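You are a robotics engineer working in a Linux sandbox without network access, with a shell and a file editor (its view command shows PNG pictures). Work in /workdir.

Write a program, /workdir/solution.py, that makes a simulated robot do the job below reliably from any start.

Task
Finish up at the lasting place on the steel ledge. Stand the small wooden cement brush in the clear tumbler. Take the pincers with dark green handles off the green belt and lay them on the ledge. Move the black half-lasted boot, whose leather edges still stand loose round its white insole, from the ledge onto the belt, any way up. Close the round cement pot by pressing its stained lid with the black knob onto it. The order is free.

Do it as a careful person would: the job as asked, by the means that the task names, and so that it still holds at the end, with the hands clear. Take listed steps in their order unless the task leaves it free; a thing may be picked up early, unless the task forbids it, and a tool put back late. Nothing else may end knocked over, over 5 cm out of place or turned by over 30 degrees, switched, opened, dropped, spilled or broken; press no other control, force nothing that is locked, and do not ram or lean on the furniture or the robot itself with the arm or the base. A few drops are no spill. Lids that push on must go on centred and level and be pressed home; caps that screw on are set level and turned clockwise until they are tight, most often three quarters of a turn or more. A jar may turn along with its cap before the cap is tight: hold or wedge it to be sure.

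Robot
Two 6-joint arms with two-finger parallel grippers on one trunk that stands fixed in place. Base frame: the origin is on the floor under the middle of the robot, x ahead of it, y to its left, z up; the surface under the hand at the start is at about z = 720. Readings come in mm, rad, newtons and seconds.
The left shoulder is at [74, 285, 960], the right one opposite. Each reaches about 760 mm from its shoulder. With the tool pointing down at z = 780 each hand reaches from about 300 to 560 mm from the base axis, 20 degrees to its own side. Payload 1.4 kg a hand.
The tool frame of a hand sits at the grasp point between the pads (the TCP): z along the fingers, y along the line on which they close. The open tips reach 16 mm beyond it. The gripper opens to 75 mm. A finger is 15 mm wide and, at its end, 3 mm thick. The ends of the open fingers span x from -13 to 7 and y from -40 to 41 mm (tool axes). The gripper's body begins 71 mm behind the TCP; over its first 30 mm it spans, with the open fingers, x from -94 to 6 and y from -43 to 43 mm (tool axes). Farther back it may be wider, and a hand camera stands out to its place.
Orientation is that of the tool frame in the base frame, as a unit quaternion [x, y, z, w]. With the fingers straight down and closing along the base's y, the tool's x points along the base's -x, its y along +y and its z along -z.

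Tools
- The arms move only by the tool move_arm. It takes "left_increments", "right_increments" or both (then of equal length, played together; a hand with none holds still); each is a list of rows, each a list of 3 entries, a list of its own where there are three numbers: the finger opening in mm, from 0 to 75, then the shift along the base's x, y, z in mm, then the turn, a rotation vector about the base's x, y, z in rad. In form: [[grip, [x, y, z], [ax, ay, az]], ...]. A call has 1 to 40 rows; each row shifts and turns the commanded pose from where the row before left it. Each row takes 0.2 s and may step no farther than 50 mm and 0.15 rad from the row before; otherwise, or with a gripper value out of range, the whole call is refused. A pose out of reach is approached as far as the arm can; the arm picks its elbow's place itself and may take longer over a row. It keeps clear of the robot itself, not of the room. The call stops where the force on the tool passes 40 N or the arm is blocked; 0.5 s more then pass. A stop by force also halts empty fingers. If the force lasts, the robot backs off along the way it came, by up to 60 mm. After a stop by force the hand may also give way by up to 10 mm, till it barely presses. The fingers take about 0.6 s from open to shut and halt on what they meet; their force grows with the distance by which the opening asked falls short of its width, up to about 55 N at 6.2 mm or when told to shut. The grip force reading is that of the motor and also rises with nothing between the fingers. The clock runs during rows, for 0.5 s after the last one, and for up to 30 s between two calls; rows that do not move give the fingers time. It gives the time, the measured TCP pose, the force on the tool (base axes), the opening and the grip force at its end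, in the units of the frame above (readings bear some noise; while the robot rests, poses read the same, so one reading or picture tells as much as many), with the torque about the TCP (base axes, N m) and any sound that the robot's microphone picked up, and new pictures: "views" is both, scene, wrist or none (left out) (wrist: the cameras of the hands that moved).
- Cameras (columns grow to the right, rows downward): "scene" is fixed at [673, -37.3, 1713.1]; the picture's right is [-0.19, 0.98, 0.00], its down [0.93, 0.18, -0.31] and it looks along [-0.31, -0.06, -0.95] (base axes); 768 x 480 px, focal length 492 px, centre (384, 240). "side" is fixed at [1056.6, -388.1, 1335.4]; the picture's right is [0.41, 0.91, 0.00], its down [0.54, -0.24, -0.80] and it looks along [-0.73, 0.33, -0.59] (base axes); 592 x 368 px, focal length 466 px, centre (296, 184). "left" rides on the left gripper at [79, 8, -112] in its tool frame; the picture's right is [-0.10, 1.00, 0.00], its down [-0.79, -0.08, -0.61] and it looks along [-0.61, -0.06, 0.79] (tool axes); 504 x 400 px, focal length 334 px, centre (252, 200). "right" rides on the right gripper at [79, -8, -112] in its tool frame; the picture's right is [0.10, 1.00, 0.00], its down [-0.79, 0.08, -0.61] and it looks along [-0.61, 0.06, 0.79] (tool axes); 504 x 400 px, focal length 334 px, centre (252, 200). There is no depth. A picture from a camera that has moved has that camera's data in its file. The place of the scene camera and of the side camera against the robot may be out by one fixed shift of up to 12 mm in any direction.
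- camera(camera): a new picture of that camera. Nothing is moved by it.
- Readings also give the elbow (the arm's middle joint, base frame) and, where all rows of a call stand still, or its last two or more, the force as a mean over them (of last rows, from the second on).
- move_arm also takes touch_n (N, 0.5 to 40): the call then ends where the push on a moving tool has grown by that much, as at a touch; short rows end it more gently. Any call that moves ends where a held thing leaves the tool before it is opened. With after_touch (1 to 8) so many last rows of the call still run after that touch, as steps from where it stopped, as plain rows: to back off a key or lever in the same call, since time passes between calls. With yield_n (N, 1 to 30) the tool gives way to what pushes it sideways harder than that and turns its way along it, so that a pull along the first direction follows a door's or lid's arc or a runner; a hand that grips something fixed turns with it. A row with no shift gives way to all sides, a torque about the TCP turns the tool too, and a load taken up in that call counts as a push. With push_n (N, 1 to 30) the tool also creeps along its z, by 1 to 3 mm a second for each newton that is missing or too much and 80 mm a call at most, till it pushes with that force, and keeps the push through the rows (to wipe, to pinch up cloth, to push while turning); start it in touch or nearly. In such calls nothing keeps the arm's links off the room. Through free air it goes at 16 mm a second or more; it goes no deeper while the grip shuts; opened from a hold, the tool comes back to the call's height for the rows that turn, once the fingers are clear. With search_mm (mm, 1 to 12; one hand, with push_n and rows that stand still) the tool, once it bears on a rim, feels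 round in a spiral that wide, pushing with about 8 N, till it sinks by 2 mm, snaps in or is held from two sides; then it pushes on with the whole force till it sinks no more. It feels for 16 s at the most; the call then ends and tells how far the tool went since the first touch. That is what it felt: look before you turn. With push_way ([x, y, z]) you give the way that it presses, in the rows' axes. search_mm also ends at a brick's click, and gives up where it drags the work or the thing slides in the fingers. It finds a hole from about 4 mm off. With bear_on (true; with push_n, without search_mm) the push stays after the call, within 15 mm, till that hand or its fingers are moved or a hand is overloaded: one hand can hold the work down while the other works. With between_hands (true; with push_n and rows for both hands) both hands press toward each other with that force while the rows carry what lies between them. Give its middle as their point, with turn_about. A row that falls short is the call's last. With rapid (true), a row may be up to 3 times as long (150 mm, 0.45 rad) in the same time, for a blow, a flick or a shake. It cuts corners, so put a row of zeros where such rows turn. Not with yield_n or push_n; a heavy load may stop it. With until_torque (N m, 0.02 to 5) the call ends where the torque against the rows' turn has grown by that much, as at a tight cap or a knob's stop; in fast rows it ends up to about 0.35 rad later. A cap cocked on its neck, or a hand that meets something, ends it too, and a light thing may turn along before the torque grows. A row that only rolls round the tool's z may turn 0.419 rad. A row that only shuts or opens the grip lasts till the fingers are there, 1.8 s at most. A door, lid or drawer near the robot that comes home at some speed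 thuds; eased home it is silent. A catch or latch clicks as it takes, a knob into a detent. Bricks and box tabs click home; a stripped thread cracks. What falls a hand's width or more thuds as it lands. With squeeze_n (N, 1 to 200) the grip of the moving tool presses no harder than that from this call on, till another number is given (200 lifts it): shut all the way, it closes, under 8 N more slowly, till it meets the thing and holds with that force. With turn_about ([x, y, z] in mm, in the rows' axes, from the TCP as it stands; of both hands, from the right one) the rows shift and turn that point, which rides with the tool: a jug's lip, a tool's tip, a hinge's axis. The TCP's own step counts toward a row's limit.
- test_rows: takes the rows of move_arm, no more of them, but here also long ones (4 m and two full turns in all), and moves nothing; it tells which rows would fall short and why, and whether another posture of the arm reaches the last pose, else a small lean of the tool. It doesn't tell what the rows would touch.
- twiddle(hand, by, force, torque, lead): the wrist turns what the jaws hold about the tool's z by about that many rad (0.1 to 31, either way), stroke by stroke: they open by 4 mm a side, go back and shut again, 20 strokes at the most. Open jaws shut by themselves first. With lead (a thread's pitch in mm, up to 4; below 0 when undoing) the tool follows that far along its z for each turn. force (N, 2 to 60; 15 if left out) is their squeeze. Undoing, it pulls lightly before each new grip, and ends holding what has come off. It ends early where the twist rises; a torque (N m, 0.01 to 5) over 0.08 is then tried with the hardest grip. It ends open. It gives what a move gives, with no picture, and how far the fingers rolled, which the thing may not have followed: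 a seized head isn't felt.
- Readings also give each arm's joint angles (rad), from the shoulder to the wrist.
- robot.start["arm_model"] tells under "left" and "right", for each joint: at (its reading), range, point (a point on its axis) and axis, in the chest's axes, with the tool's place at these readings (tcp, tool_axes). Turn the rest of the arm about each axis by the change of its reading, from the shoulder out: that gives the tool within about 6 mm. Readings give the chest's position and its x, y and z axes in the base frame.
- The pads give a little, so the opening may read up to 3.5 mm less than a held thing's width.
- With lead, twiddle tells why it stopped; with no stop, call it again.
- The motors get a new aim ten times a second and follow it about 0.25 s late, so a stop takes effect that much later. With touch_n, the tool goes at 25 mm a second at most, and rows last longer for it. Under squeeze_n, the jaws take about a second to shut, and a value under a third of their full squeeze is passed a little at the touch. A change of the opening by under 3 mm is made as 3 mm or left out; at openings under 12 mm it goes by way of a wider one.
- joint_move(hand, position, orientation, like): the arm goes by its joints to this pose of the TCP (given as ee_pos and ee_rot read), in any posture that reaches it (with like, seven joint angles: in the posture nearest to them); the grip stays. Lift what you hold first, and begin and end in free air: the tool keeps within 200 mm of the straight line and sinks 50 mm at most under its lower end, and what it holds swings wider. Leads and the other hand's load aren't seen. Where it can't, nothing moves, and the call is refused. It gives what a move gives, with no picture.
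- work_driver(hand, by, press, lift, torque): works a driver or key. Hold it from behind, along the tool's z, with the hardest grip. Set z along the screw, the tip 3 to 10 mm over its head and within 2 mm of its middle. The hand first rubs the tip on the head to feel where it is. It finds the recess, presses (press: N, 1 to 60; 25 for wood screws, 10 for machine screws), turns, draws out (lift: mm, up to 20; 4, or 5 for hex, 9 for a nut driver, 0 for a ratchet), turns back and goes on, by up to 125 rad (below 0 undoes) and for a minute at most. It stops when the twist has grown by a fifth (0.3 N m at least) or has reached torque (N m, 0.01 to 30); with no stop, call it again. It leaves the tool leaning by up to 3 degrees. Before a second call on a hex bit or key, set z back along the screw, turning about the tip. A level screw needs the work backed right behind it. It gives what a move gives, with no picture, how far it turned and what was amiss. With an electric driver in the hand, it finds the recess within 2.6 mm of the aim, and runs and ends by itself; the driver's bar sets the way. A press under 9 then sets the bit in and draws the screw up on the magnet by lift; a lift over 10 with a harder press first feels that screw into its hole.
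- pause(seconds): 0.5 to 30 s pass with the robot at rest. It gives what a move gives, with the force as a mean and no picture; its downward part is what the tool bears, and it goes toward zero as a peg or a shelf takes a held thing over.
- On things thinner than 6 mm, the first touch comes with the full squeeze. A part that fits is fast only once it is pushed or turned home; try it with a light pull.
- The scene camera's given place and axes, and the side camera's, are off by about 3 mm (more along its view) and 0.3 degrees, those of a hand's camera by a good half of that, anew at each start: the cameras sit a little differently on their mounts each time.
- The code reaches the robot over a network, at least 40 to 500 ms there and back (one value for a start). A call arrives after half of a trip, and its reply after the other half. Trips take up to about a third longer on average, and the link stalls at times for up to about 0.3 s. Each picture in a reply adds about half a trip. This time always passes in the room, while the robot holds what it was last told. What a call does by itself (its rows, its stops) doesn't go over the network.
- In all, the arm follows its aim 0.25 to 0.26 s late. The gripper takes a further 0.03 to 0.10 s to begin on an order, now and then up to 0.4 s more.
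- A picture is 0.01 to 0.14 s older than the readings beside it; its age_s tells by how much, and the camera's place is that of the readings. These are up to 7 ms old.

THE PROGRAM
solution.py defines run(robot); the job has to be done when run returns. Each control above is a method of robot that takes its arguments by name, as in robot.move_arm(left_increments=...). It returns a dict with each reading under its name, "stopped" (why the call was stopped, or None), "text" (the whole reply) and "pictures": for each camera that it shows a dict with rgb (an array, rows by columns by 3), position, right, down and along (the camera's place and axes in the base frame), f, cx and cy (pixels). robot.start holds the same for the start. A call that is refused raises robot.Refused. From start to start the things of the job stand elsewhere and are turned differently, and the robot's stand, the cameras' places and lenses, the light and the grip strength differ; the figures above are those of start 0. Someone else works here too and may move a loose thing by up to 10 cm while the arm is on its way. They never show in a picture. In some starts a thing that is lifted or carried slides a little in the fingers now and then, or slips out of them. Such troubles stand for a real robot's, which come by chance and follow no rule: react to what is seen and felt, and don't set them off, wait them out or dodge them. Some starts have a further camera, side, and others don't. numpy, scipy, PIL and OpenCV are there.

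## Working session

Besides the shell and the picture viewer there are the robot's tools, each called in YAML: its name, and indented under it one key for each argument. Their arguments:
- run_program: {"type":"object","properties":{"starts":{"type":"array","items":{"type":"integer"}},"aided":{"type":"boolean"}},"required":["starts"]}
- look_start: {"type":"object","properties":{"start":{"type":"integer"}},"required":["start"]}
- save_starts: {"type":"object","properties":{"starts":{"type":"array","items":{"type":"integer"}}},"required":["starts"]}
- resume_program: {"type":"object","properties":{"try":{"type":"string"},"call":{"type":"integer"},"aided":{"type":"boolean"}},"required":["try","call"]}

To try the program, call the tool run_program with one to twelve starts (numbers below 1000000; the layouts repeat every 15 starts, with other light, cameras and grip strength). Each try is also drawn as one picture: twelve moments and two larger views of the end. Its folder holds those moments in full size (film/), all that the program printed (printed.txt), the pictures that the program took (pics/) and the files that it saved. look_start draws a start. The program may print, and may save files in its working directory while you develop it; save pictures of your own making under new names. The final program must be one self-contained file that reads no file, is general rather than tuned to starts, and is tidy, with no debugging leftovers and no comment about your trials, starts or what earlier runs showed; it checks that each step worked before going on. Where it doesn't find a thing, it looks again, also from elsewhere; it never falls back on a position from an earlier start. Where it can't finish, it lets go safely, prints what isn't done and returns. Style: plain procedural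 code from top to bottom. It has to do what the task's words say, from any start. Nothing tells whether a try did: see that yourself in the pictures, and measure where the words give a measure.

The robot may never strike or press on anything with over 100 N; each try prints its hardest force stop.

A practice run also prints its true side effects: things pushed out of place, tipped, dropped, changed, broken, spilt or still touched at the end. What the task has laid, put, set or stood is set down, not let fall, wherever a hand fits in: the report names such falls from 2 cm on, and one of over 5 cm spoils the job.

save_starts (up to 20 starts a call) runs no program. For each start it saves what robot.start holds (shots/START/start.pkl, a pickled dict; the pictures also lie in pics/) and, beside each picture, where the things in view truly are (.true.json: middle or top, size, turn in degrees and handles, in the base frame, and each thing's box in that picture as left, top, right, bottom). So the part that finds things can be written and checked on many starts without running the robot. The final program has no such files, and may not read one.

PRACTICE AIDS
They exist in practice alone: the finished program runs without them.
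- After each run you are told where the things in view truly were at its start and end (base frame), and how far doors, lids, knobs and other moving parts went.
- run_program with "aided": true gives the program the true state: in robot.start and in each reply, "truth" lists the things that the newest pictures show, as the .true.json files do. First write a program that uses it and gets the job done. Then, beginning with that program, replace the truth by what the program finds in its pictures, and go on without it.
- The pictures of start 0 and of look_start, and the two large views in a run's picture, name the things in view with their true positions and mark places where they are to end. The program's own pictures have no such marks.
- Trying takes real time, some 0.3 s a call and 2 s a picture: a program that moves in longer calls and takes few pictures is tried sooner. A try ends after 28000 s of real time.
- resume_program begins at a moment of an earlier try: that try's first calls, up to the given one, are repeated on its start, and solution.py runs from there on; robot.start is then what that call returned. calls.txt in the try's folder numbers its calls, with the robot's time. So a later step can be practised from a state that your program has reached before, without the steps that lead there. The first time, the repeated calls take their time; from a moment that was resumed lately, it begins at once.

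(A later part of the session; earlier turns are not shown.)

View /tmp/m0.png

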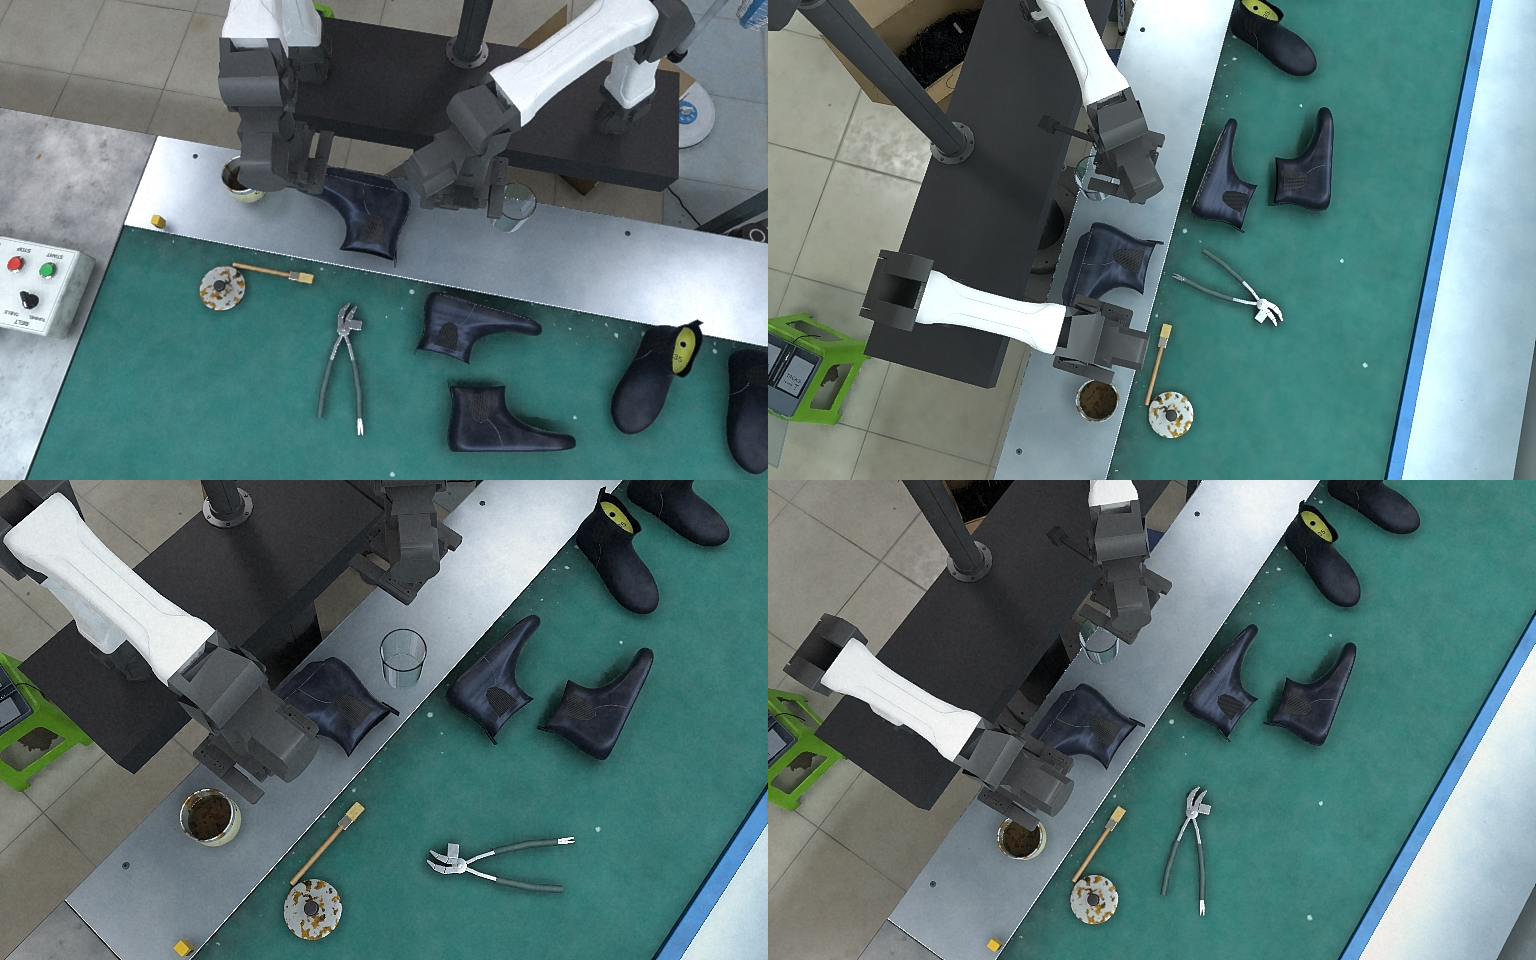

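View /tmp/m1.png

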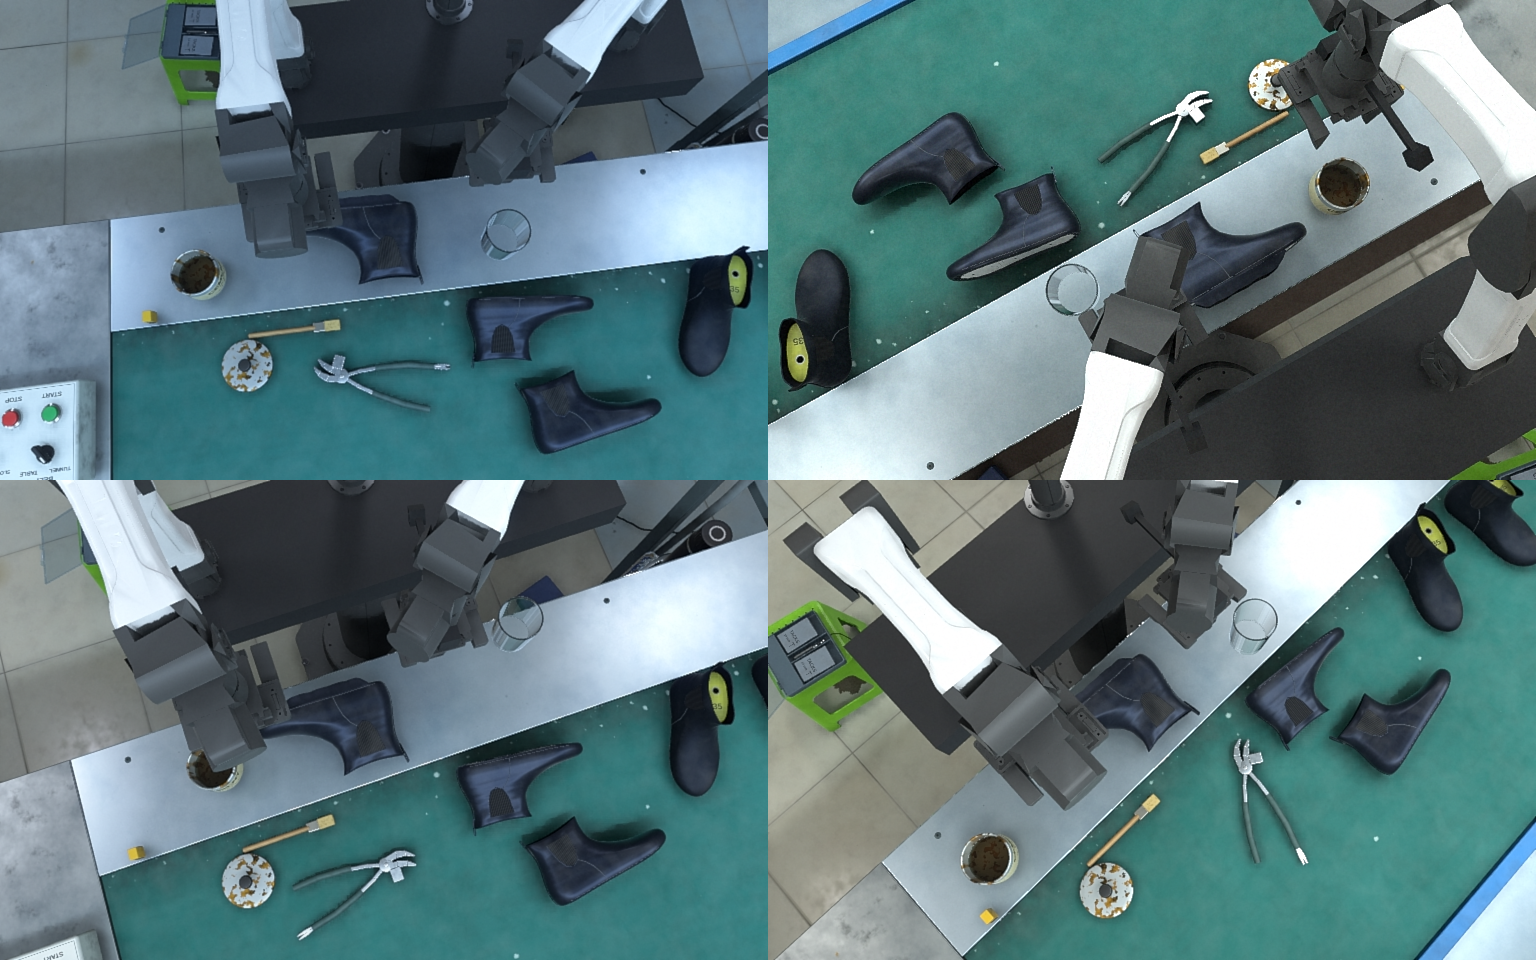

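View /tmp/m4.png

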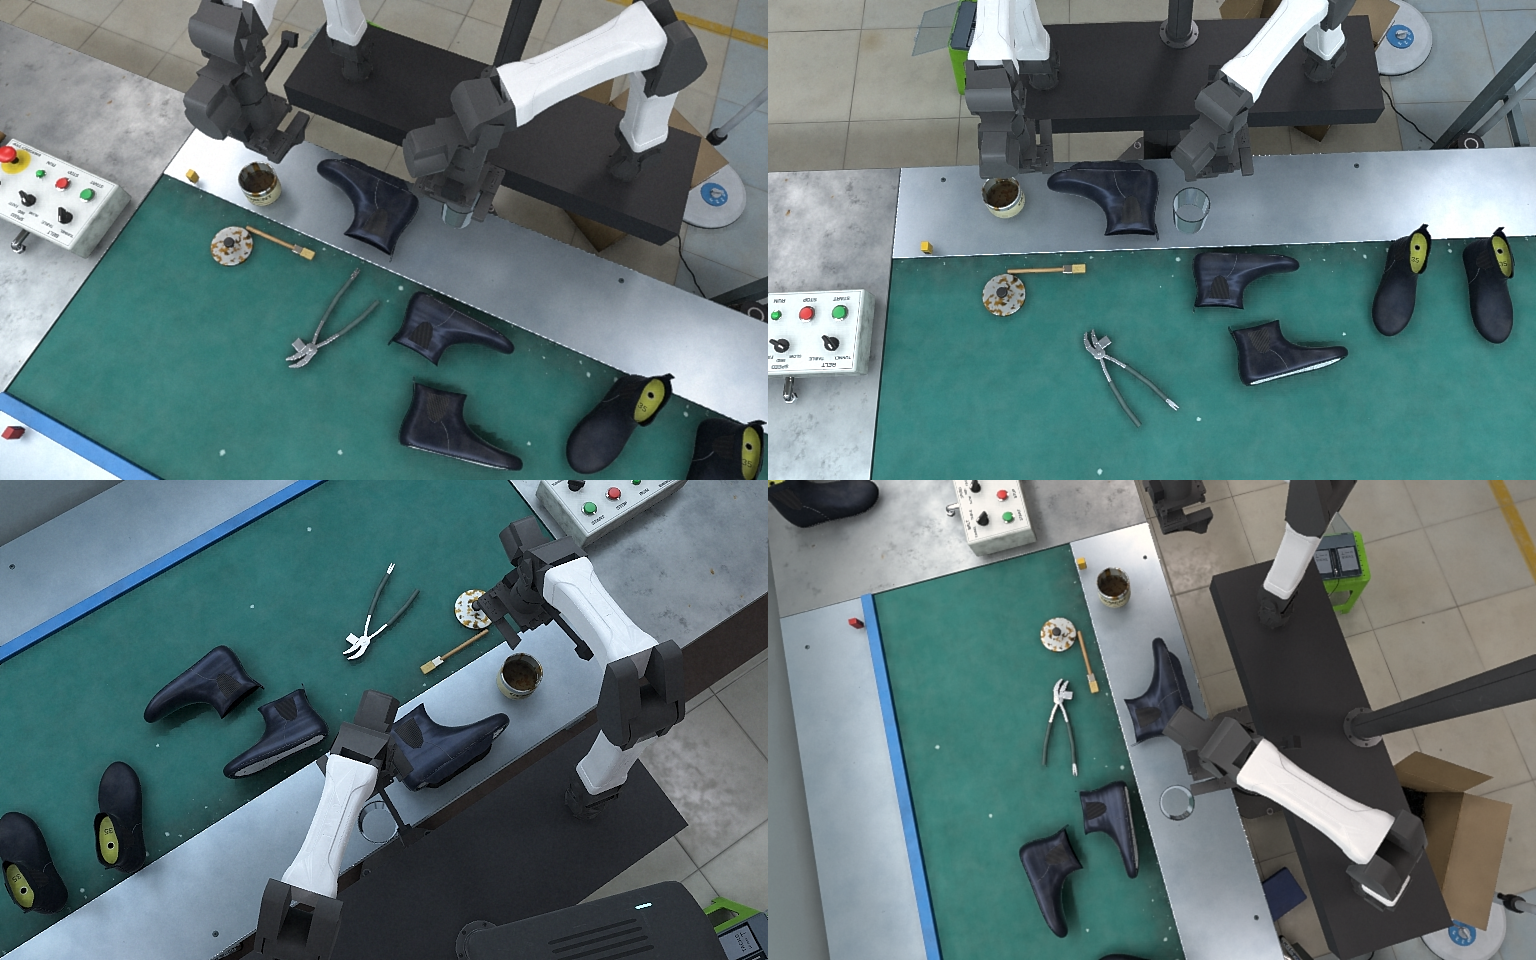

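```bash
cd /workdir; cat > /tmp/a.py <<'E'
import json,pickle,numpy as np
from PIL import Image
S=[pickle.load(open(f'shots/{s}/start.pkl','rb')) for s in range(20)]
a=[S[s]['pictures']['side']['rgb'] for s in (1,2,3,5,6,8,12,13,18)]
Image.fromarray(np.vstack([np.hstack(a[i:i+3]) for i in (0,3,6)])).save('/tmp/m0.png')
a=[S[s]['pictures']['right']['rgb'] for s in (1,5,6,10,11,18)]
Image.fromarray(np.vstack([np.hstack(a[i:i+3]) for i in (0,3)])).save('/tmp/m1.png')
for s in S: print(s['pictures']['side']['position'],s['pictures']['side']['f'])
T={}
for s in range(20):
  for c in S[s]['pictures']:
    for t in json.load(open(f'shots/{s}/pics/000_{c}.true.json'))['things']:
        if t['name'] not in T and s in(0,1,2,3,7,8,9,15,16,17,18): T[t['name']]=t
for n in T:
    if 'margin' in n: print(T[n])
print(list(T))
E
python3 /tmp/a.py
```

```text
[1056.6 -388.1 1335.4] 466.2
[ 897.  -319.4 1520.7] 439.7
[1019.6  345.8 1432.8] 468.0
[ 871.2  528.6 1290.6] 472.1
[ 751.6  509.8 1414.8] 415.6
[ 994.9  151.7 1529.8] 378.4
[ 561.6  566.6 1477.3] 356.8
[1062.2 -136.9 1475.1] 496.4
[ 803.6  326.7 1591.6] 435.1
[   16.4 -1008.8  1613.5] 505.5
[1055.5 -274.3 1350.9] 462.6
[ 905.1 -582.1 1420.5] 505.5
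[ 609.  -597.2 1610.5] 490.6
[ 976.4  687.1 1635.8] 505.5
[ 959.3 -649.9 1299.2] 505.5
[ 897.9  363.1 1459.3] 393.9
[ 858.9 -487.5 1455.3] 469.3
[1068.7 -286.6 1471.1] 397.1
[ 800.8  325.7 1531.3] 370.8
[ 867.3  438.6 1414. ] 406.0
{'name': 'outer ball margin of the first open boot', 'centre': [247.0, -203.0, 799.0], 'handles': [[243.0, -207.0, 799.0]], 'moves': 'turns', 'axis': [-0.01, 0.99, -0.13], 'pivot': [255.0, -164.0, 796.0], 'now': 72.0, 'shut_open': [0.0, 125.0], 'box': [326, 167, 363, 181]}
{'name': 'outer heel margin of the first open boot', 'centre': [246.0, -130.0, 790.0], 'handles': [[242.0, -127.0, 788.0]], 'moves': 'turns', 'axis': [-0.01, 0.99, -0.13], 'pivot': [254.0, -88.0, 786.0], 'now': 72.0, 'shut_open': [0.0, 125.0], 'box': [360, 174, 398, 189]}
{'name': 'inner heel margin of the first open boot', 'centre': [241.0, -135.0, 730.0], 'handles': [[237.0, -132.0, 731.0]], 'moves': 'turns', 'axis': [0.01, -1.0, 0.04], 'pivot': [249.0, -94.0, 725.0], 'now': 72.0, 'shut_open': [0.0, 125.0]}
{'name': 'inner ball margin of the first open boot', 'centre': [241.0, -209.0, 731.0], 'handles': [[237.0, -213.0, 733.0]], 'moves': 'turns', 'axis': [0.0, -1.0, 0.0], 'pivot': [249.0, -170.0, 728.0], 'now': 72.0, 'shut_open': [0.0, 125.0]}
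['cement brush', 'tea glass', 'lasting pincers', 'steel ledge', 'half-lasted boot', 'cement pot', 'outer ball margin of the first open boot', 'outer heel margin of the first open boot', 'tumbler', 'inner heel margin of the first open boot', 'lasted boot', 'cement pot lid', 'green pincer handle', 'inner ball margin of the first open boot', 'green belt', 'start button']
```

View /tmp/m0.png

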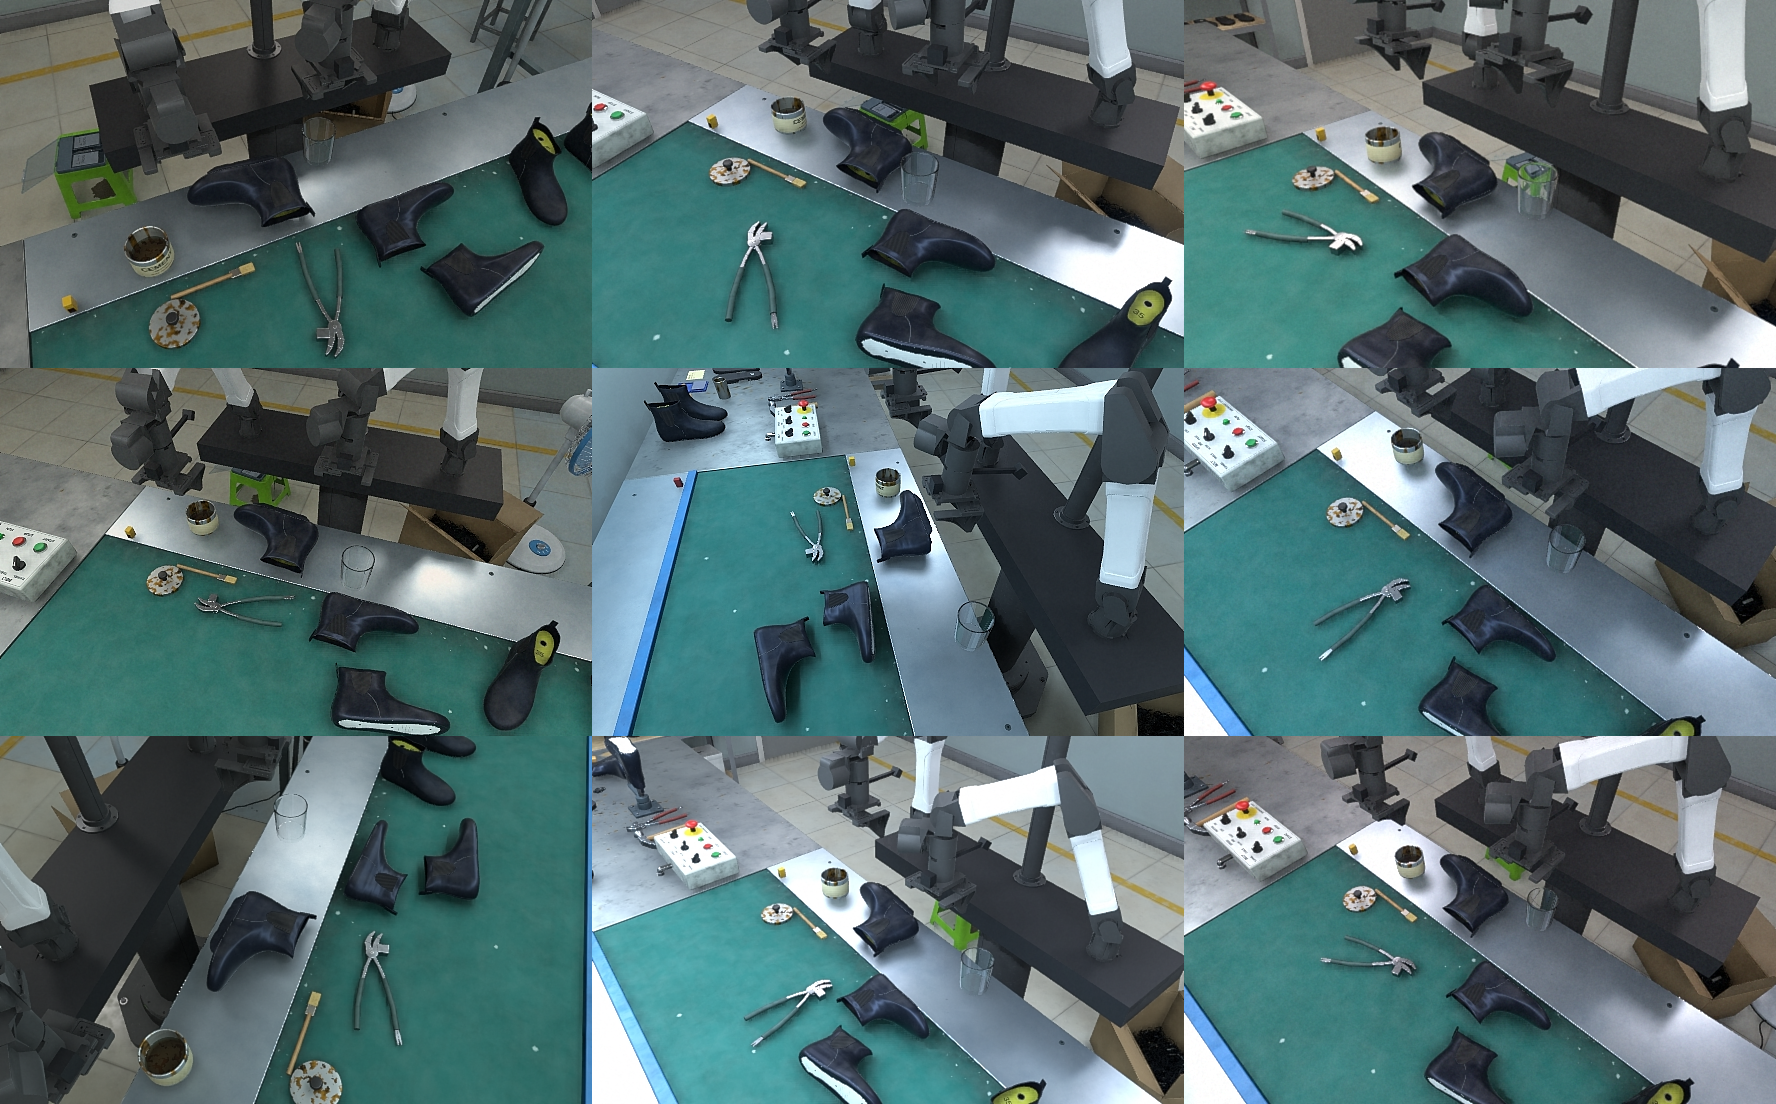

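View /tmp/m1.png

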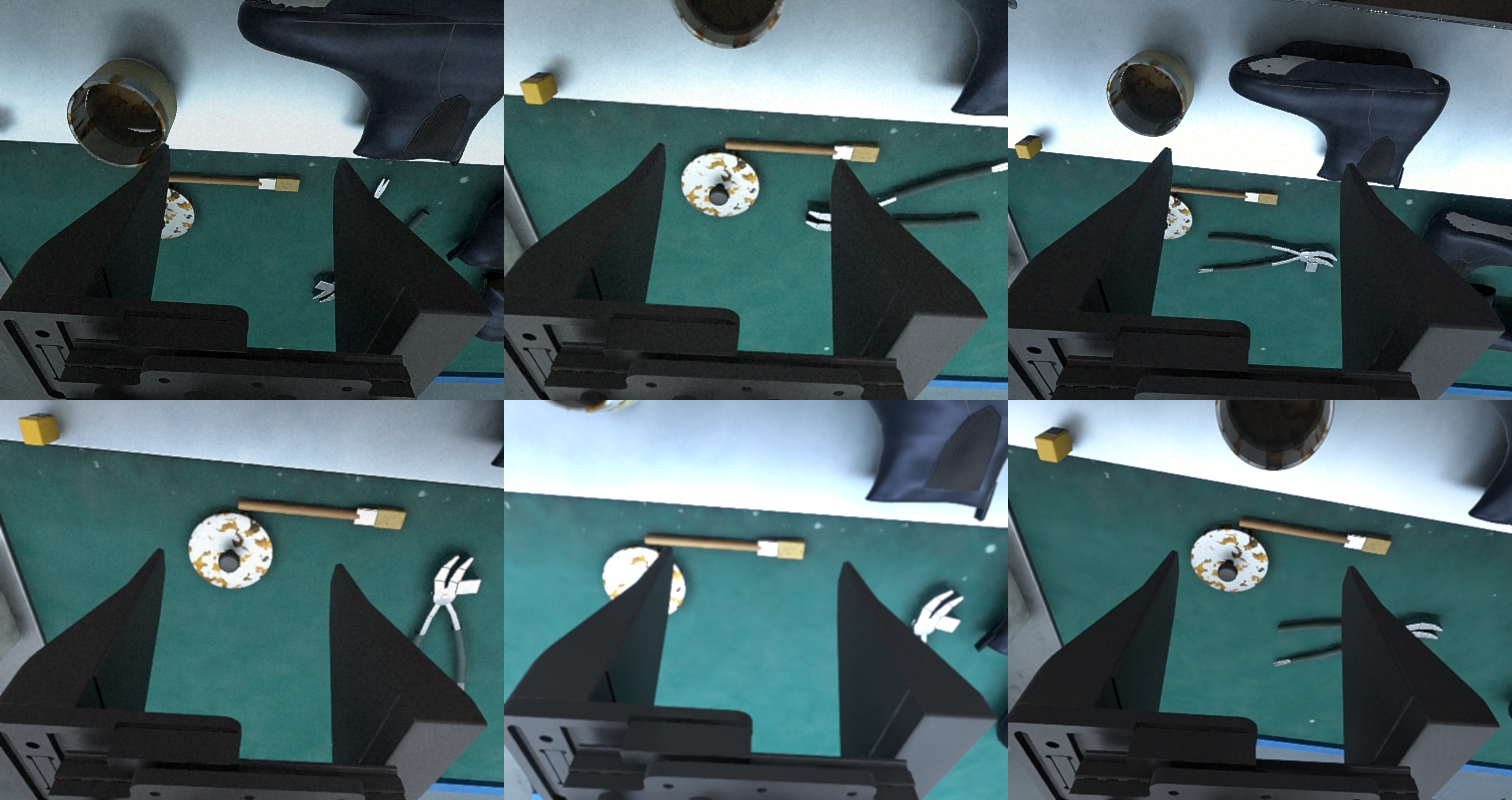

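```bash
mkdir -p /workdir/dev; cd /workdir/dev; cat > kin.py <<'E'
import numpy as np
from scipy.spatial.transform import Rotation as Rot
JOINTS=[0,1,3,4,5,6]
def rotv(v): return Rot.from_rotvec(v).as_matrix()
def rvec(R): return Rot.from_matrix(R).as_rotvec()
def arm_model(start,hand):
    m=start['arm_model'][hand]; c=np.array(start['chest position'])
    ax=np.array(m['axis'],float)[JOINTS]; ax/=np.linalg.norm(ax,axis=1)[:,None]
    return dict(at=np.array(m['at'])[JOINTS],rng=np.array(m['range'])[JOINTS],pt=np.array(m['point'])[JOINTS]+c,ax=ax,
      tcp=np.array(m['tcp'])+c,R=Rot.from_matrix(np.array(m['tool_axes']).T).as_matrix())
def fk(m,q,full=False):
    R=np.eye(3);t=np.zeros(3);P=[];A=[]
    for i in range(6):
        P.append(R@m['pt'][i]+t);A.append(R@m['ax'][i])
        r=rotv(m['ax'][i]*(q[i]-m['at'][i]))
        t=t+R@(m['pt'][i]-r@m['pt'][i]);R=R@r
    if full: return R@m['tcp']+t,R@m['R'],np.array(P),np.array(A)
    return R@m['tcp']+t,R@m['R']
def ik(m,p,R,q0,margin=0.03):
    q=np.array(q0,float)
    for _ in range(60):
        pp,RR,P,A=fk(m,q,True)
        e=np.r_[p-pp,200*rvec(R@RR.T)]
        if np.linalg.norm(e)<0.05: break
        J=np.c_[np.cross(A,pp-P),200*A].T
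        d=np.linalg.solve(J.T@J+25*np.eye(6),J.T@e)
        d*=min(1,0.4/max(abs(d).max(),1e-9))
        q=np.clip(q+d,m['rng'][:,0]+margin,m['rng'][:,1]-margin)
    return q,np.linalg.norm(e)
def tool(z,x):
    z=np.array(z,float);z/=np.linalg.norm(z);x=np.array(x,float);x=x-z*(x@z);x/=np.linalg.norm(x)
    return np.c_[x,np.cross(z,x),z]
def pose(r,hand): return np.array(r[hand+'_ee_pos']),Rot.from_quat(r[hand+'_ee_rot']).as_matrix()
def joints(r,hand): return np.array(r[hand+'_joint angles'])[JOINTS]
E
cat > exp1.py <<'E'
import pickle
def run(robot):
    log=[('start',{},robot.start)]
    def call(n,**k):
        r=getattr(robot,n)(**k);log.append((n,k,r));return r
    r=robot.start
    print([k for k in r]); 
    cmd={h:pose(r,h) for h in('left','right')}
    def go(h,p,R,views='none',g=75,step=40):
        p=np.array(p,float);p0,R0=cmd[h];w=rvec(R@R0.T)
        n=int(max(1,np.ceil(np.linalg.norm(p-p0)/step),np.ceil(np.linalg.norm(w)/0.12)))
        rows=[[g,list((p-p0)/n),list(w/n)]]*n
        r=call('move_arm',**{h+'_increments':rows},views=views)
        cmd[h]=(p,R);pm,Rm=pose(r,h)
        print(h,p,'err',(pm-p).round(1),np.degrees(rvec(Rm@R.T)).round(1),r['stopped'],r['time'],r[h+'_contact_force'],r[h+'_joint angles'])
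        return r
    D=tool([0,0,-1],[-1,0,0])
    go('left',[250,330,980],D)
    r=go('right',[200,-560,980],rotv([0,0,-.8])@D,'both')
    print(r['text'])
    r=go('right',*cmd['right']);r=go('right',*cmd['right'])
    for p,yaw,tilt in [([330,-380,980],0,0),([420,-380,900],0,0),([480,-380,850],0,0),([480,-380,800],0,0),([480,-380,850],0,0),([450,-310,850],1.57,0),([450,-310,850],0,0),([450,-310,850],-1.57,0),([450,-310,850],0,0),([550,-180,870],.3,.4),([620,-160,850],.3,.6),([450,-100,950],.4,0),([300,-180,950],.4,0),([300,-400,900],0,0),([300,-400,900],0,-.3),([380,-400,950],0,-.3)]:
        go('right',p,rotv([0,0,yaw])@rotv([0,-tilt,0])@D,'wrist')
    r=go('right',[200,-560,980],rotv([0,0,-.8])@D)
    for p,yaw,tilt in [([300,100,950],-.5,0),([450,50,930],-.5,0),([560,-50,900],-.6,.4),([350,-50,930],-.8,0)]:
        go('left',p,rotv([0,0,yaw])@rotv([0,-tilt,0])@D,'wrist')
    r=call('camera',camera='scene');print(list(r))
    pickle.dump(log,open('log.pkl','wb'))
E
cat kin.py exp1.py > ../solution.py
```

```text
(no output)
```

run_program:
  starts: [0]
  aided: true

```text
start 0: the program ran to its end; ended at 52 s after 26 calls; force stops 0; side effects: none; picture: runs/002_start0/film.png
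truly, at the start (base frame, mm): cement brush middle [457.0, -310.0, 720.0], turned 0.0 degrees; tea glass top [245.0, 147.0, 732.0], turned -98.0 degrees; lasting pincers middle [604.0, -134.0, 724.0], turned -177.0 degrees; steel ledge top [307.0, 350.0, 720.0], turned 0.0 degrees; half-lasted boot middle [330.0, -181.0, 755.0], turned -89.0 degrees; cement pot middle [279.0, -411.0, 751.0], turned -172.0 degrees; outer ball margin of the first open boot middle [247.0, -203.0, 799.0], turned to 72.0 degrees (shut 0.0, open 125.0); outer heel margin of the first open boot middle [246.0, -130.0, 790.0], turned to 72.0 degrees (shut 0.0, open 125.0); tumbler middle [245.0, 147.0, 766.0], turned -98.0 degrees; inner heel margin of the first open boot middle [241.0, -135.0, 730.0], turned to 72.0 degrees (shut 0.0, open 125.0); lasted boot middle [516.0, 116.0, 749.0], turned 84.0 degrees; cement pot lid middle [510.0, -400.0, 733.0], turned 0.0 degrees; green pincer handle middle [609.0, -109.0, 724.0], turned to 12.9 degrees (shut 0.0, open 32.0)
truly, at the end (base frame, mm): cement brush middle [457.0, -310.0, 720.0], turned 0.0 degrees; tea glass top [245.0, 147.0, 732.0], turned -98.0 degrees; lasting pincers middle [604.0, -134.0, 724.0], turned -177.0 degrees; steel ledge top [307.0, 350.0, 720.0], turned 0.0 degrees; half-lasted boot middle [330.0, -181.0, 755.0], turned -89.0 degrees; cement pot middle [279.0, -411.0, 751.0], turned -172.0 degrees; outer heel margin of the first open boot middle [246.0, -130.0, 790.0], turned to 72.0 degrees (shut 0.0, open 125.0); tumbler middle [245.0, 147.0, 766.0], turned -98.0 degrees; inner heel margin of the first open boot middle [241.0, -135.0, 730.0], turned to 72.0 degrees (shut 0.0, open 125.0); lasted boot middle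 [516.0, 116.0, 749.0], turned 84.0 degrees; outer ball margin of the first open boot middle [247.0, -203.0, 799.0], turned to 72.0 degrees (shut 0.0, open 125.0); green pincer handle middle [609.0, -109.0, 724.0], turned to 12.9 degrees (shut 0.0, open 32.0); start button middle [551.0, -717.0, 788.0], slid to -0.0 (shut 0.0, open 4.0); cement pot lid middle [510.0, -400.0, 733.0], turned 0.0 degrees; lasted boot middle [640.0, 192.0, 749.0], turned 102.0 degrees; stop button middle [551.0, -783.0, 788.0], slid to -0.0 (shut 0.0, open 4.0)
truly, parts that move: outer ball margin of the first open boot turns from 0 (shut) to 125 (open) degrees: 72 at the start, 72 to 72 on the way, 72 at the end; outer heel margin of the first open boot turns from 0 (shut) to 125 (open) degrees: 72 at the start, 72 to 72 on the way, 72 at the end; inner heel margin of the first open boot turns from 0 (shut) to 125 (open) degrees: 72 at the start, 72 to 72 on the way, 72 at the end; green pincer handle turns from 0 (shut) to 32 (open) degrees: 12.9 at the start, 12.9 to 12.9 on the way, 12.9 at the end; start button slides from 0 (shut) to 4 (open) mm: -0 at the start, -0 to -0 on the way, -0 at the end; belt direction switch turns from -40 (shut) to 40 (open) degrees: -40 at the start, -40 to -40 on the way, -40 at the end; inner ball margin of the first open boot turns from 0 (shut) to 125 (open) degrees: 72 at the start, 72 to 72 on the way, 72 at the end; stop button slides from 0 (shut) to 4 (open) mm: -0 at the start, -0 to -0 on the way, -0 at the end
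4, -0.6, 2.1] [-0.173, 0.918, 0.0, 1.192, 1.021, 1.566, -0.175]
right [ 480. -380.  850.] err [-2.7  0.3 -7.6] [0.5 1.1 0.1] None 14.8 [-2.7, 0.3, -2.3] [-0.173, 0.888, 0.0, 1.101, 1.173, 1.566, -0.175]
right [ 450. -310.  850.] err [ 0.1 -1.5 -4.1] [ 0.1  0.7 -0.6] None 18.5 [6.2, 0.8, -0.1] [0.082, 0.567, 0.0, 1.637, 0.951, 1.567, -1.478]
right [ 450. -310.  850.] err [1.1 1.5 1.5] [ 0.  -0.3  0.6] None 22.2 [1.4, -0.4, 1.4] [-0.019, 0.705, 0.0, 1.382, 1.049, 1.571, -0.028]
right [ 450. -310.  850.] err [ 0.   0.5 -4.2] [0.1 0.7 0.4] None 25.9 [0.0, 0.6, -1.2] [-0.136, 0.576, 0.0, 1.623, 0.955, 1.571, 1.426]
right [ 450. -310.  850.] err [ 0.7 -1.1  1.6] [ 0.1 -0.1 -0.7] None 29.7 [1.7, 0.3, 0.1] [-0.028, 0.707, 0.0, 1.379, 1.052, 1.569, -0.016]
right [ 550. -180.  870.] err [-2.1 -1.4  2.8] [ 0.1  0.2 -0.4] None 31.6 [-9.9, -2.2, -0.7] [0.236, 0.756, 0.0, 1.216, 0.773, 1.548, -0.052]
right [ 620. -160.  850.] err [ 0.  -2.3  4.3] [-0.3 -0.1 -0.4] None 32.9 [-11.7, -3.6, -0.8] [0.237, 0.913, 0.0, 1.073, 0.555, 1.545, -0.051]
right [ 450. -100.  950.] err [17.8 -7.7 -8.5] [ 1.8 -4.2 -0.5] None 35.1 [-11.2, -5.3, -2.9] [0.438, 0.939, 0.0, 0.597, 1.527, 1.576, 0.047]
right [ 300. -180.  950.] err [ 19.   -5.2 -12.1] [ 1.2 -3.5 -0.8] None 37.0 [4.6, 2.4, 0.8] [0.415, 0.162, 0.0, 1.806, 1.108, 1.576, 0.028]
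right [ 300. -400.  900.] err [ 14.8  -6.4 -11.7] [-0.6 -3.4 -0.6] None 39.1 [-5.3, 2.3, -1.1] [-0.351, 0.178, 0.0, 1.993, 0.911, 1.559, -0.339]
right [ 300. -400.  900.] err [ 17.4  -7.2 -11.2] [-0.3 -4.6 -0.5] None 40.6 [-7.0, 1.4, -0.4] [-0.309, 0.436, 0.0, 1.719, 1.196, 1.639, -0.291]
right [ 380. -400.  950.] err [ 11.1  -9.6 -14.5] [-0.7 -4.4 -0.4] None 42.1 [-9.7, 1.9, -3.0] [-0.258, 0.691, 0.0, 1.133, 1.531, 1.637, -0.243]
right [ 200. -560.  980.] err [ 11.9  -7.  -18.5] [-3.1 -2.  -0.7] None 44.6 [-0.1, 0.2, -0.2] [-1.025, 0.241, 0.0, 1.62, 1.218, 1.571, -0.213]
left [300. 100. 950.] err [-0.6  0.9  0.2] [-0.4 -0.   0. ] None 46.6 [-4.4, 3.9, -3.0] [0.667, 0.316, 0.0, 1.574, 1.246, 1.566, 0.168]
left [450.  50. 930.] err [-30.5   7.5   5.5] [-0.8 -0.7  0. ] None 48.2 [-8.3, 4.8, -3.1] [0.583, 0.897, 0.0, 0.709, 1.518, 1.567, 0.086]
left [560. -50. 900.] err [-86.   66.1  22.3] [4.9 9.3 4.1] None 49.5 [-4.5, 3.7, -1.7] [0.595, 1.121, 0.0, 0.321, 1.484, 1.573, 0.072]
left [350. -50. 930.] err [-50.4  72.7   9.4] [7.  5.5 6. ] None 51.4 [6.4, -6.3, 1.0] [0.841, 0.723, 0.0, 1.04, 1.532, 1.571, 0.147]
['stopped', 'text', 'taken', 'truth', 'pictures']
```

```bash
cd /workdir; ls runs/002_start0 runs/002_start0/pics | head -30; head -40 runs/002_start0/printed.txt | cut -c1-220; head -5 runs/002_start0/calls.txt | cut -c1-200; python3 -c "
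import pickle,numpy as np
from PIL import Image
L=pickle.load(open('runs/002_start0/log.pkl','rb'))
for i in (16,17,22,23): print(L[i][2]['text'][:300])
print(L[-1][2]['truth'][:2])
a=[p['rgb'] for n,k,r in L[3:] for c,p in r['pictures'].items() if c in('left','right')]
print(len(a))
Image.fromarray(np.vstack([np.hstack([a[j] for j in row]) for row in ((0,1,3),(5,9,10),(12,13,15))])).save('/tmp/m0.png')
"
```

```text
runs/002_start0:
calls.txt
film
film.png
log.pkl
pics
printed.txt
solution.py

runs/002_start0/pics:
000_left.json
000_left.png
000_right.json
000_right.png
000_scene.json
000_scene.png
000_side.json
000_side.png
002_right.json
002_right.png
002_scene.json
002_scene.png
005_right.json
005_right.png
006_right.json
006_right.png
008_right.json
008_right.png
009_right.json
009_right.png
['stopped', 'text', 'time', 'left_ee_pos', 'left_ee_rot', 'left_contact_force', 'left_ft_torque', 'left_width', 'left_grip_force', 'left_joint angles', 'left_elbow', 'right_ee_pos', 'right_ee_rot', 'right_contact_force',
left [250. 330. 980.] err [-1.5  0.9 -3.8] [0.5 0.8 0. ] None 2.3 [1.6, -1.0, -2.3] [-0.126, -0.131, 0.0, 1.965, 1.321, 1.581, -0.126]
right [ 200. -560.  980.] err [-0.6  1.4 -0.1] [-0.4 -0.1 -0.2] None 4.8 [-0.6, 3.8, -2.9] [-1.038, 0.241, 0.0, 1.555, 1.34, 1.574, -0.236]
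time: 4.8
left_ee_pos: [248.6, 330.6, 976.2]
left_ee_rot: [0.0, 1.0, 0.004, -0.007]
left_contact_force: [0.3, -0.6, -1.3]
left_ft_torque: [0.08, -0.04, 0.04]
left_width: 75.0
left_grip_force: 0.1
left_joint angles: [-0.124, -0.131, 0.0, 1.965, 1.321, 1.58, -0.124]
left_elbow: [46.0, 297.9, 1222.2]
right_ee_pos: [199.4, -558.6, 979.9]
right_ee_rot: [0.391, 0.92, -0.003, 0.002]
right_contact_force: [-0.6, 3.8, -2.9]
right_ft_torque: [-0.02, -0.03, 0.03]
right_width: 75.0
right_grip_force: 0.1
right_joint angles: [-1.038, 0.241, 0.0, 1.555, 1.34, 1.574, -0.236]
right_elbow: [102.0, -371.1, 1216.0]
right joints allow a turn about the tool's z of: [2.443, -1.92]
chest position: [0.0, 0.0, 960.2]
chest axes: [[1.0, 0.0, 0.0], [0.0, 1.0, 0.0], [0.0, 0.0, 1.0]]
right [ 200. -560.  980.] err [-0.6  1.3 -0.2] [-0.4  0.  -0.2] None 6.0 [-1.7, 3.9, -2.8] [-1.038, 0.241, 0.0, 1.555, 1.34, 1.574, -0.236]
right [ 200. -560.  980.] err [-0.6  1.3 -0.2] [-0.4  0.  -0.2] None 7.1 [-0.8, 3.6, -2.3] [-1.038, 0.241, 0.0, 1.555, 1.34, 1.574, -0.236]
right [ 330. -380.  980.] err [-1.1  0.5 -0.1] [ 0.1 -0.3 -0.1] None 9.2 [-4.8, 1.0, -3.1] [-0.251, 0.188, 0.0, 1.618, 1.33, 1.567, -0.248]
right [ 420. -380.  900.] err [-3.2 -0.3  1. ] [0.3 0.1 0. ] None 10.9 [-6.1, 0.0, -1.4] [-0.199, 0.564, 0.0, 1.415, 1.166, 1.567, -0.199]
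right [ 480. -380.  850.] err [-1.3 -0.3  2.3] [ 0.2 -0.2  0.1] None 12.2 [-9.8, 0.6, -1.0] [-0.173, 0.86, 0.0, 1.108, 1.171, 1.566, -0.175]
right [ 480. -380.  800.] err [ 2.5 -0.8  5.4] [ 0.2 -0.6  0.1] None 13.5 [1.4, -0.6, 2.1] [-0.173, 0.918, 0.0, 1.192, 1.021, 1.566, -0.175]
right [ 480. -380.  850.] err [-2.7  0.3 -7.6] [0.5 1.1 0.1] None 14.8 [-2.7, 0.3, -2.3] [-0.173, 0.888, 0.0, 1.101, 1.173, 1.566, -0.175]
right [ 450. -310.  850.] err [ 0.1 -1.5 -4.1] [ 0.1  0.7 -0.6] None 18.5 [6.2, 0.8, -0.1] [0.082, 0.567, 0.0, 1.637, 0.951, 1.567, -1.478]
right [ 450. -310.  850.] err [1.1 1.5 1.5] [ 0.  -0.3  0.6] None 22.2 [1.4, -0.4, 1.4] [-0.019, 0.705, 0.0, 1.382, 1.049, 1.571, -0.028]
right [ 450. -310.  850.] err [ 0.   0.5 -4.2] [0.1 0.7 0.4] None 25.9 [0.0, 0.6, -1.2] [-0.136, 0.576, 0.0, 1.623, 0.955, 1.571, 1.426]
right [ 450. -310.  850.] err [ 0.7 -1.1  1.6] [ 0.1 -0.1 -0.7] None 29.7 [1.7, 0.3, 0.1] [-0.028, 0.707, 0.0, 1.379, 1.052, 1.569, -0.016]
right [ 550. -180.  870.] err [-2.1 -1.4  2.8] [ 0.1  0.2 -0.4] None 31.6 [-9.9, -2.2, -0.7] [0.236, 0.756, 0.0, 1.216, 0.773, 1.548, -0.052]
right [ 620. -160.  850.] err [ 0.  -2.3  4.3] [-0.3 -0.1 -0.4] None 32.9 [-11.7, -3.6, -0.8] [0.237, 0.913, 0.0, 1.073, 0.555, 1.545, -0.051]
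right [ 450. -100.  950.] err [17.8 -7.7 -8.5] [ 1.8 -4.2 -0.5] None 35.1 [-11.2, -5.3, -2.9] [0.438, 0.939, 0.0, 0.597, 1.527, 1.576, 0.047]
right [ 300. -180.  950.] err [ 19.   -5.2 -12.1] [ 1.2 -3.5 -0.8] None 37.0 [4.6, 2.4, 0.8] [0.415, 0.162, 0.0, 1.806, 1.108, 1.576, 0.028]
right [ 300. -400.  900.] err [ 14.8  -6.4 -11.7] [-0.6 -3.4 -0.6] None 39.1 [-5.3, 2.3, -1.1] [-0.351, 0.178, 0.0, 1.993, 0.911, 1.559, -0.339]
right [ 300. -400.  900.] err [ 17.4  -7.2 -11.2] [-0.3 -4.6 -0.5] None 40.6 [-7.0, 1.4, -0.4] [-0.309, 0.436, 0.0, 1.719, 1.196, 1.639, -0.291]
1 2.3 s move_arm
2 4.8 s move_arm
3 6.0 s move_arm
4 7.1 s move_arm
5 9.2 s move_arm
time: 35.1
left_ee_pos: [248.5, 330.8, 976.2]
left_ee_rot: [-0.001, 1.0, 0.004, -0.007]
left_contact_force: [0.3, 0.1, -1.9]
left_ft_torque: [0.06, -0.04, 0.04]
left_width: 75.0
left_grip_force: 0.1
left_joint angles: [-0.126, -0.131, 0.0, 1.965, 1.321, 1.58, -0.124]
left_elbow: [46.0, 297.9, 1222.2
time: 37.0
left_ee_pos: [248.5, 330.8, 976.2]
left_ee_rot: [0.0, 1.0, 0.004, -0.007]
left_contact_force: [1.0, 0.5, -0.8]
left_ft_torque: [0.1, 0.0, 0.02]
left_width: 75.0
left_grip_force: 0.1
left_joint angles: [-0.126, -0.131, 0.0, 1.965, 1.321, 1.58, -0.124]
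left_elbow: [46.0, 297.9, 1222.2]
righ
time: 46.6
left_ee_pos: [299.4, 100.9, 950.2]
left_ee_rot: [0.247, 0.969, -0.003, 0.001]
left_contact_force: [-4.4, 3.9, -3.0]
left_ft_torque: [-0.11, 0.01, -0.05]
left_width: 75.0
left_grip_force: 0.1
left_joint angles: [0.667, 0.316, 0.0, 1.574, 1.246, 1.566, 0.168]
left_elbow: [140.2, 237.0, 1211
time: 48.2
left_ee_pos: [419.5, 57.5, 935.5]
left_ee_rot: [0.247, 0.969, -0.005, 0.008]
left_contact_force: [-8.3, 4.8, -3.1]
left_ft_torque: [-0.08, -0.04, 0.03]
left_width: 75.0
left_grip_force: 0.1
left_joint angles: [0.583, 0.897, 0.0, 0.709, 1.518, 1.567, 0.086]
left_elbow: [249.0, 174.9, 1124.
[{'name': 'cement brush', 'centre': [457.0, -310.0, 720.0], 'size': [19.0, 9.0, 170.0], 'yaw': 0.0, 'tilt': 90, 'foot_top_z': [716.0, 725.0]}, {'name': 'tea glass', 'top': [245.0, 147.0, 732.0], 'size': [49.0, 49.0], 'yaw': -98.0}]
20
```

View /tmp/m0.png

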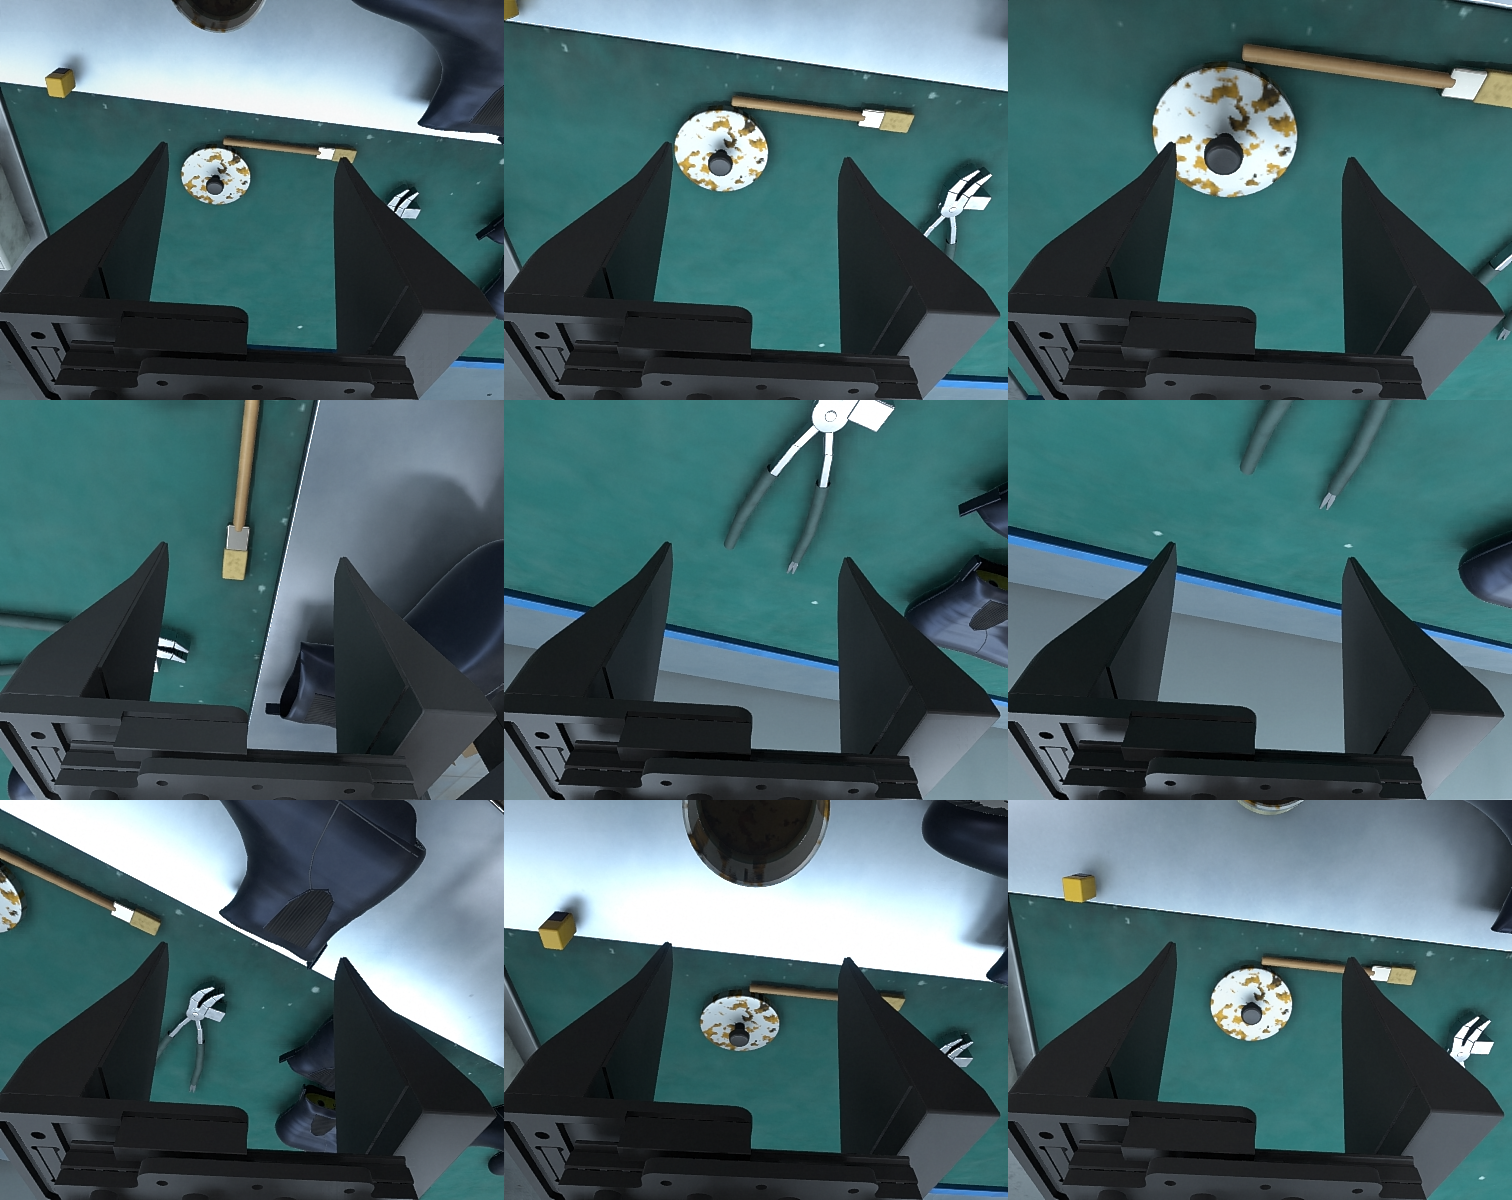

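```bash
cd /workdir/dev; cat > vis0.py <<'E'
import numpy as np,cv2
def camR(c):
    from scipy.spatial.transform import Rotation as Rot
    return Rot.from_matrix(np.c_[c['right'],c['down'],c['along']]).as_matrix()
def proj(c,P):
    d=(np.asarray(P,float)-c['position'])@camR(c)
    return np.stack([c['cx']+c['f']*d[...,0]/d[...,2],c['cy']+c['f']*d[...,1]/d[...,2]],-1)
def back(c,uv,z):
    uv=np.asarray(uv,float)
    d=np.stack([(uv[...,0]-c['cx'])/c['f'],(uv[...,1]-c['cy'])/c['f'],np.ones(uv.shape[:-1])],-1)@camR(c).T
    return c['position']+d*((z-c['position'][2])/d[...,2])[...,None]
def ortho(c,x0,x1,y0,y1,z,s,img=None):
    X,Y=np.meshgrid(np.arange(x0,x1,s),np.arange(y0,y1,s),indexing='ij')
    uv=(proj(c,np.stack([X,Y,X*0+z],-1))-0.5).astype(np.float32)
    return cv2.remap(c['rgb'] if img is None else img,uv[...,0],uv[...,1],cv2.INTER_LINEAR)
E
cat > /tmp/a.py <<'E'
import sys;sys.path.insert(0,'/workdir/dev')
from vis0 import *
import pickle
from PIL import Image
L=pickle.load(open('/workdir/runs/002_start0/log.pkl','rb'))
a=[p for n,k,r in L[3:] for c,p in r['pictures'].items() if c in('left','right')]
sc=L[2][2]['pictures']['scene']
def hp(im):
    g=np.log(im[...,1].astype(np.float32)+5); h=cv2.GaussianBlur(g,(0,0),2)-cv2.GaussianBlur(g,(0,0),10)
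    return np.repeat(np.clip(128+h*2500,0,255).astype(np.uint8)[...,None],3,2)
o=[ortho(c,200,800,-600,0,716,1.2) for c in (sc,a[0],a[1])]
Image.fromarray(np.vstack([np.hstack(o),np.hstack([hp(x) for x in o])])).save('/tmp/m0.png')
E
python3 /tmp/a.py
```

```text
(no output)
```

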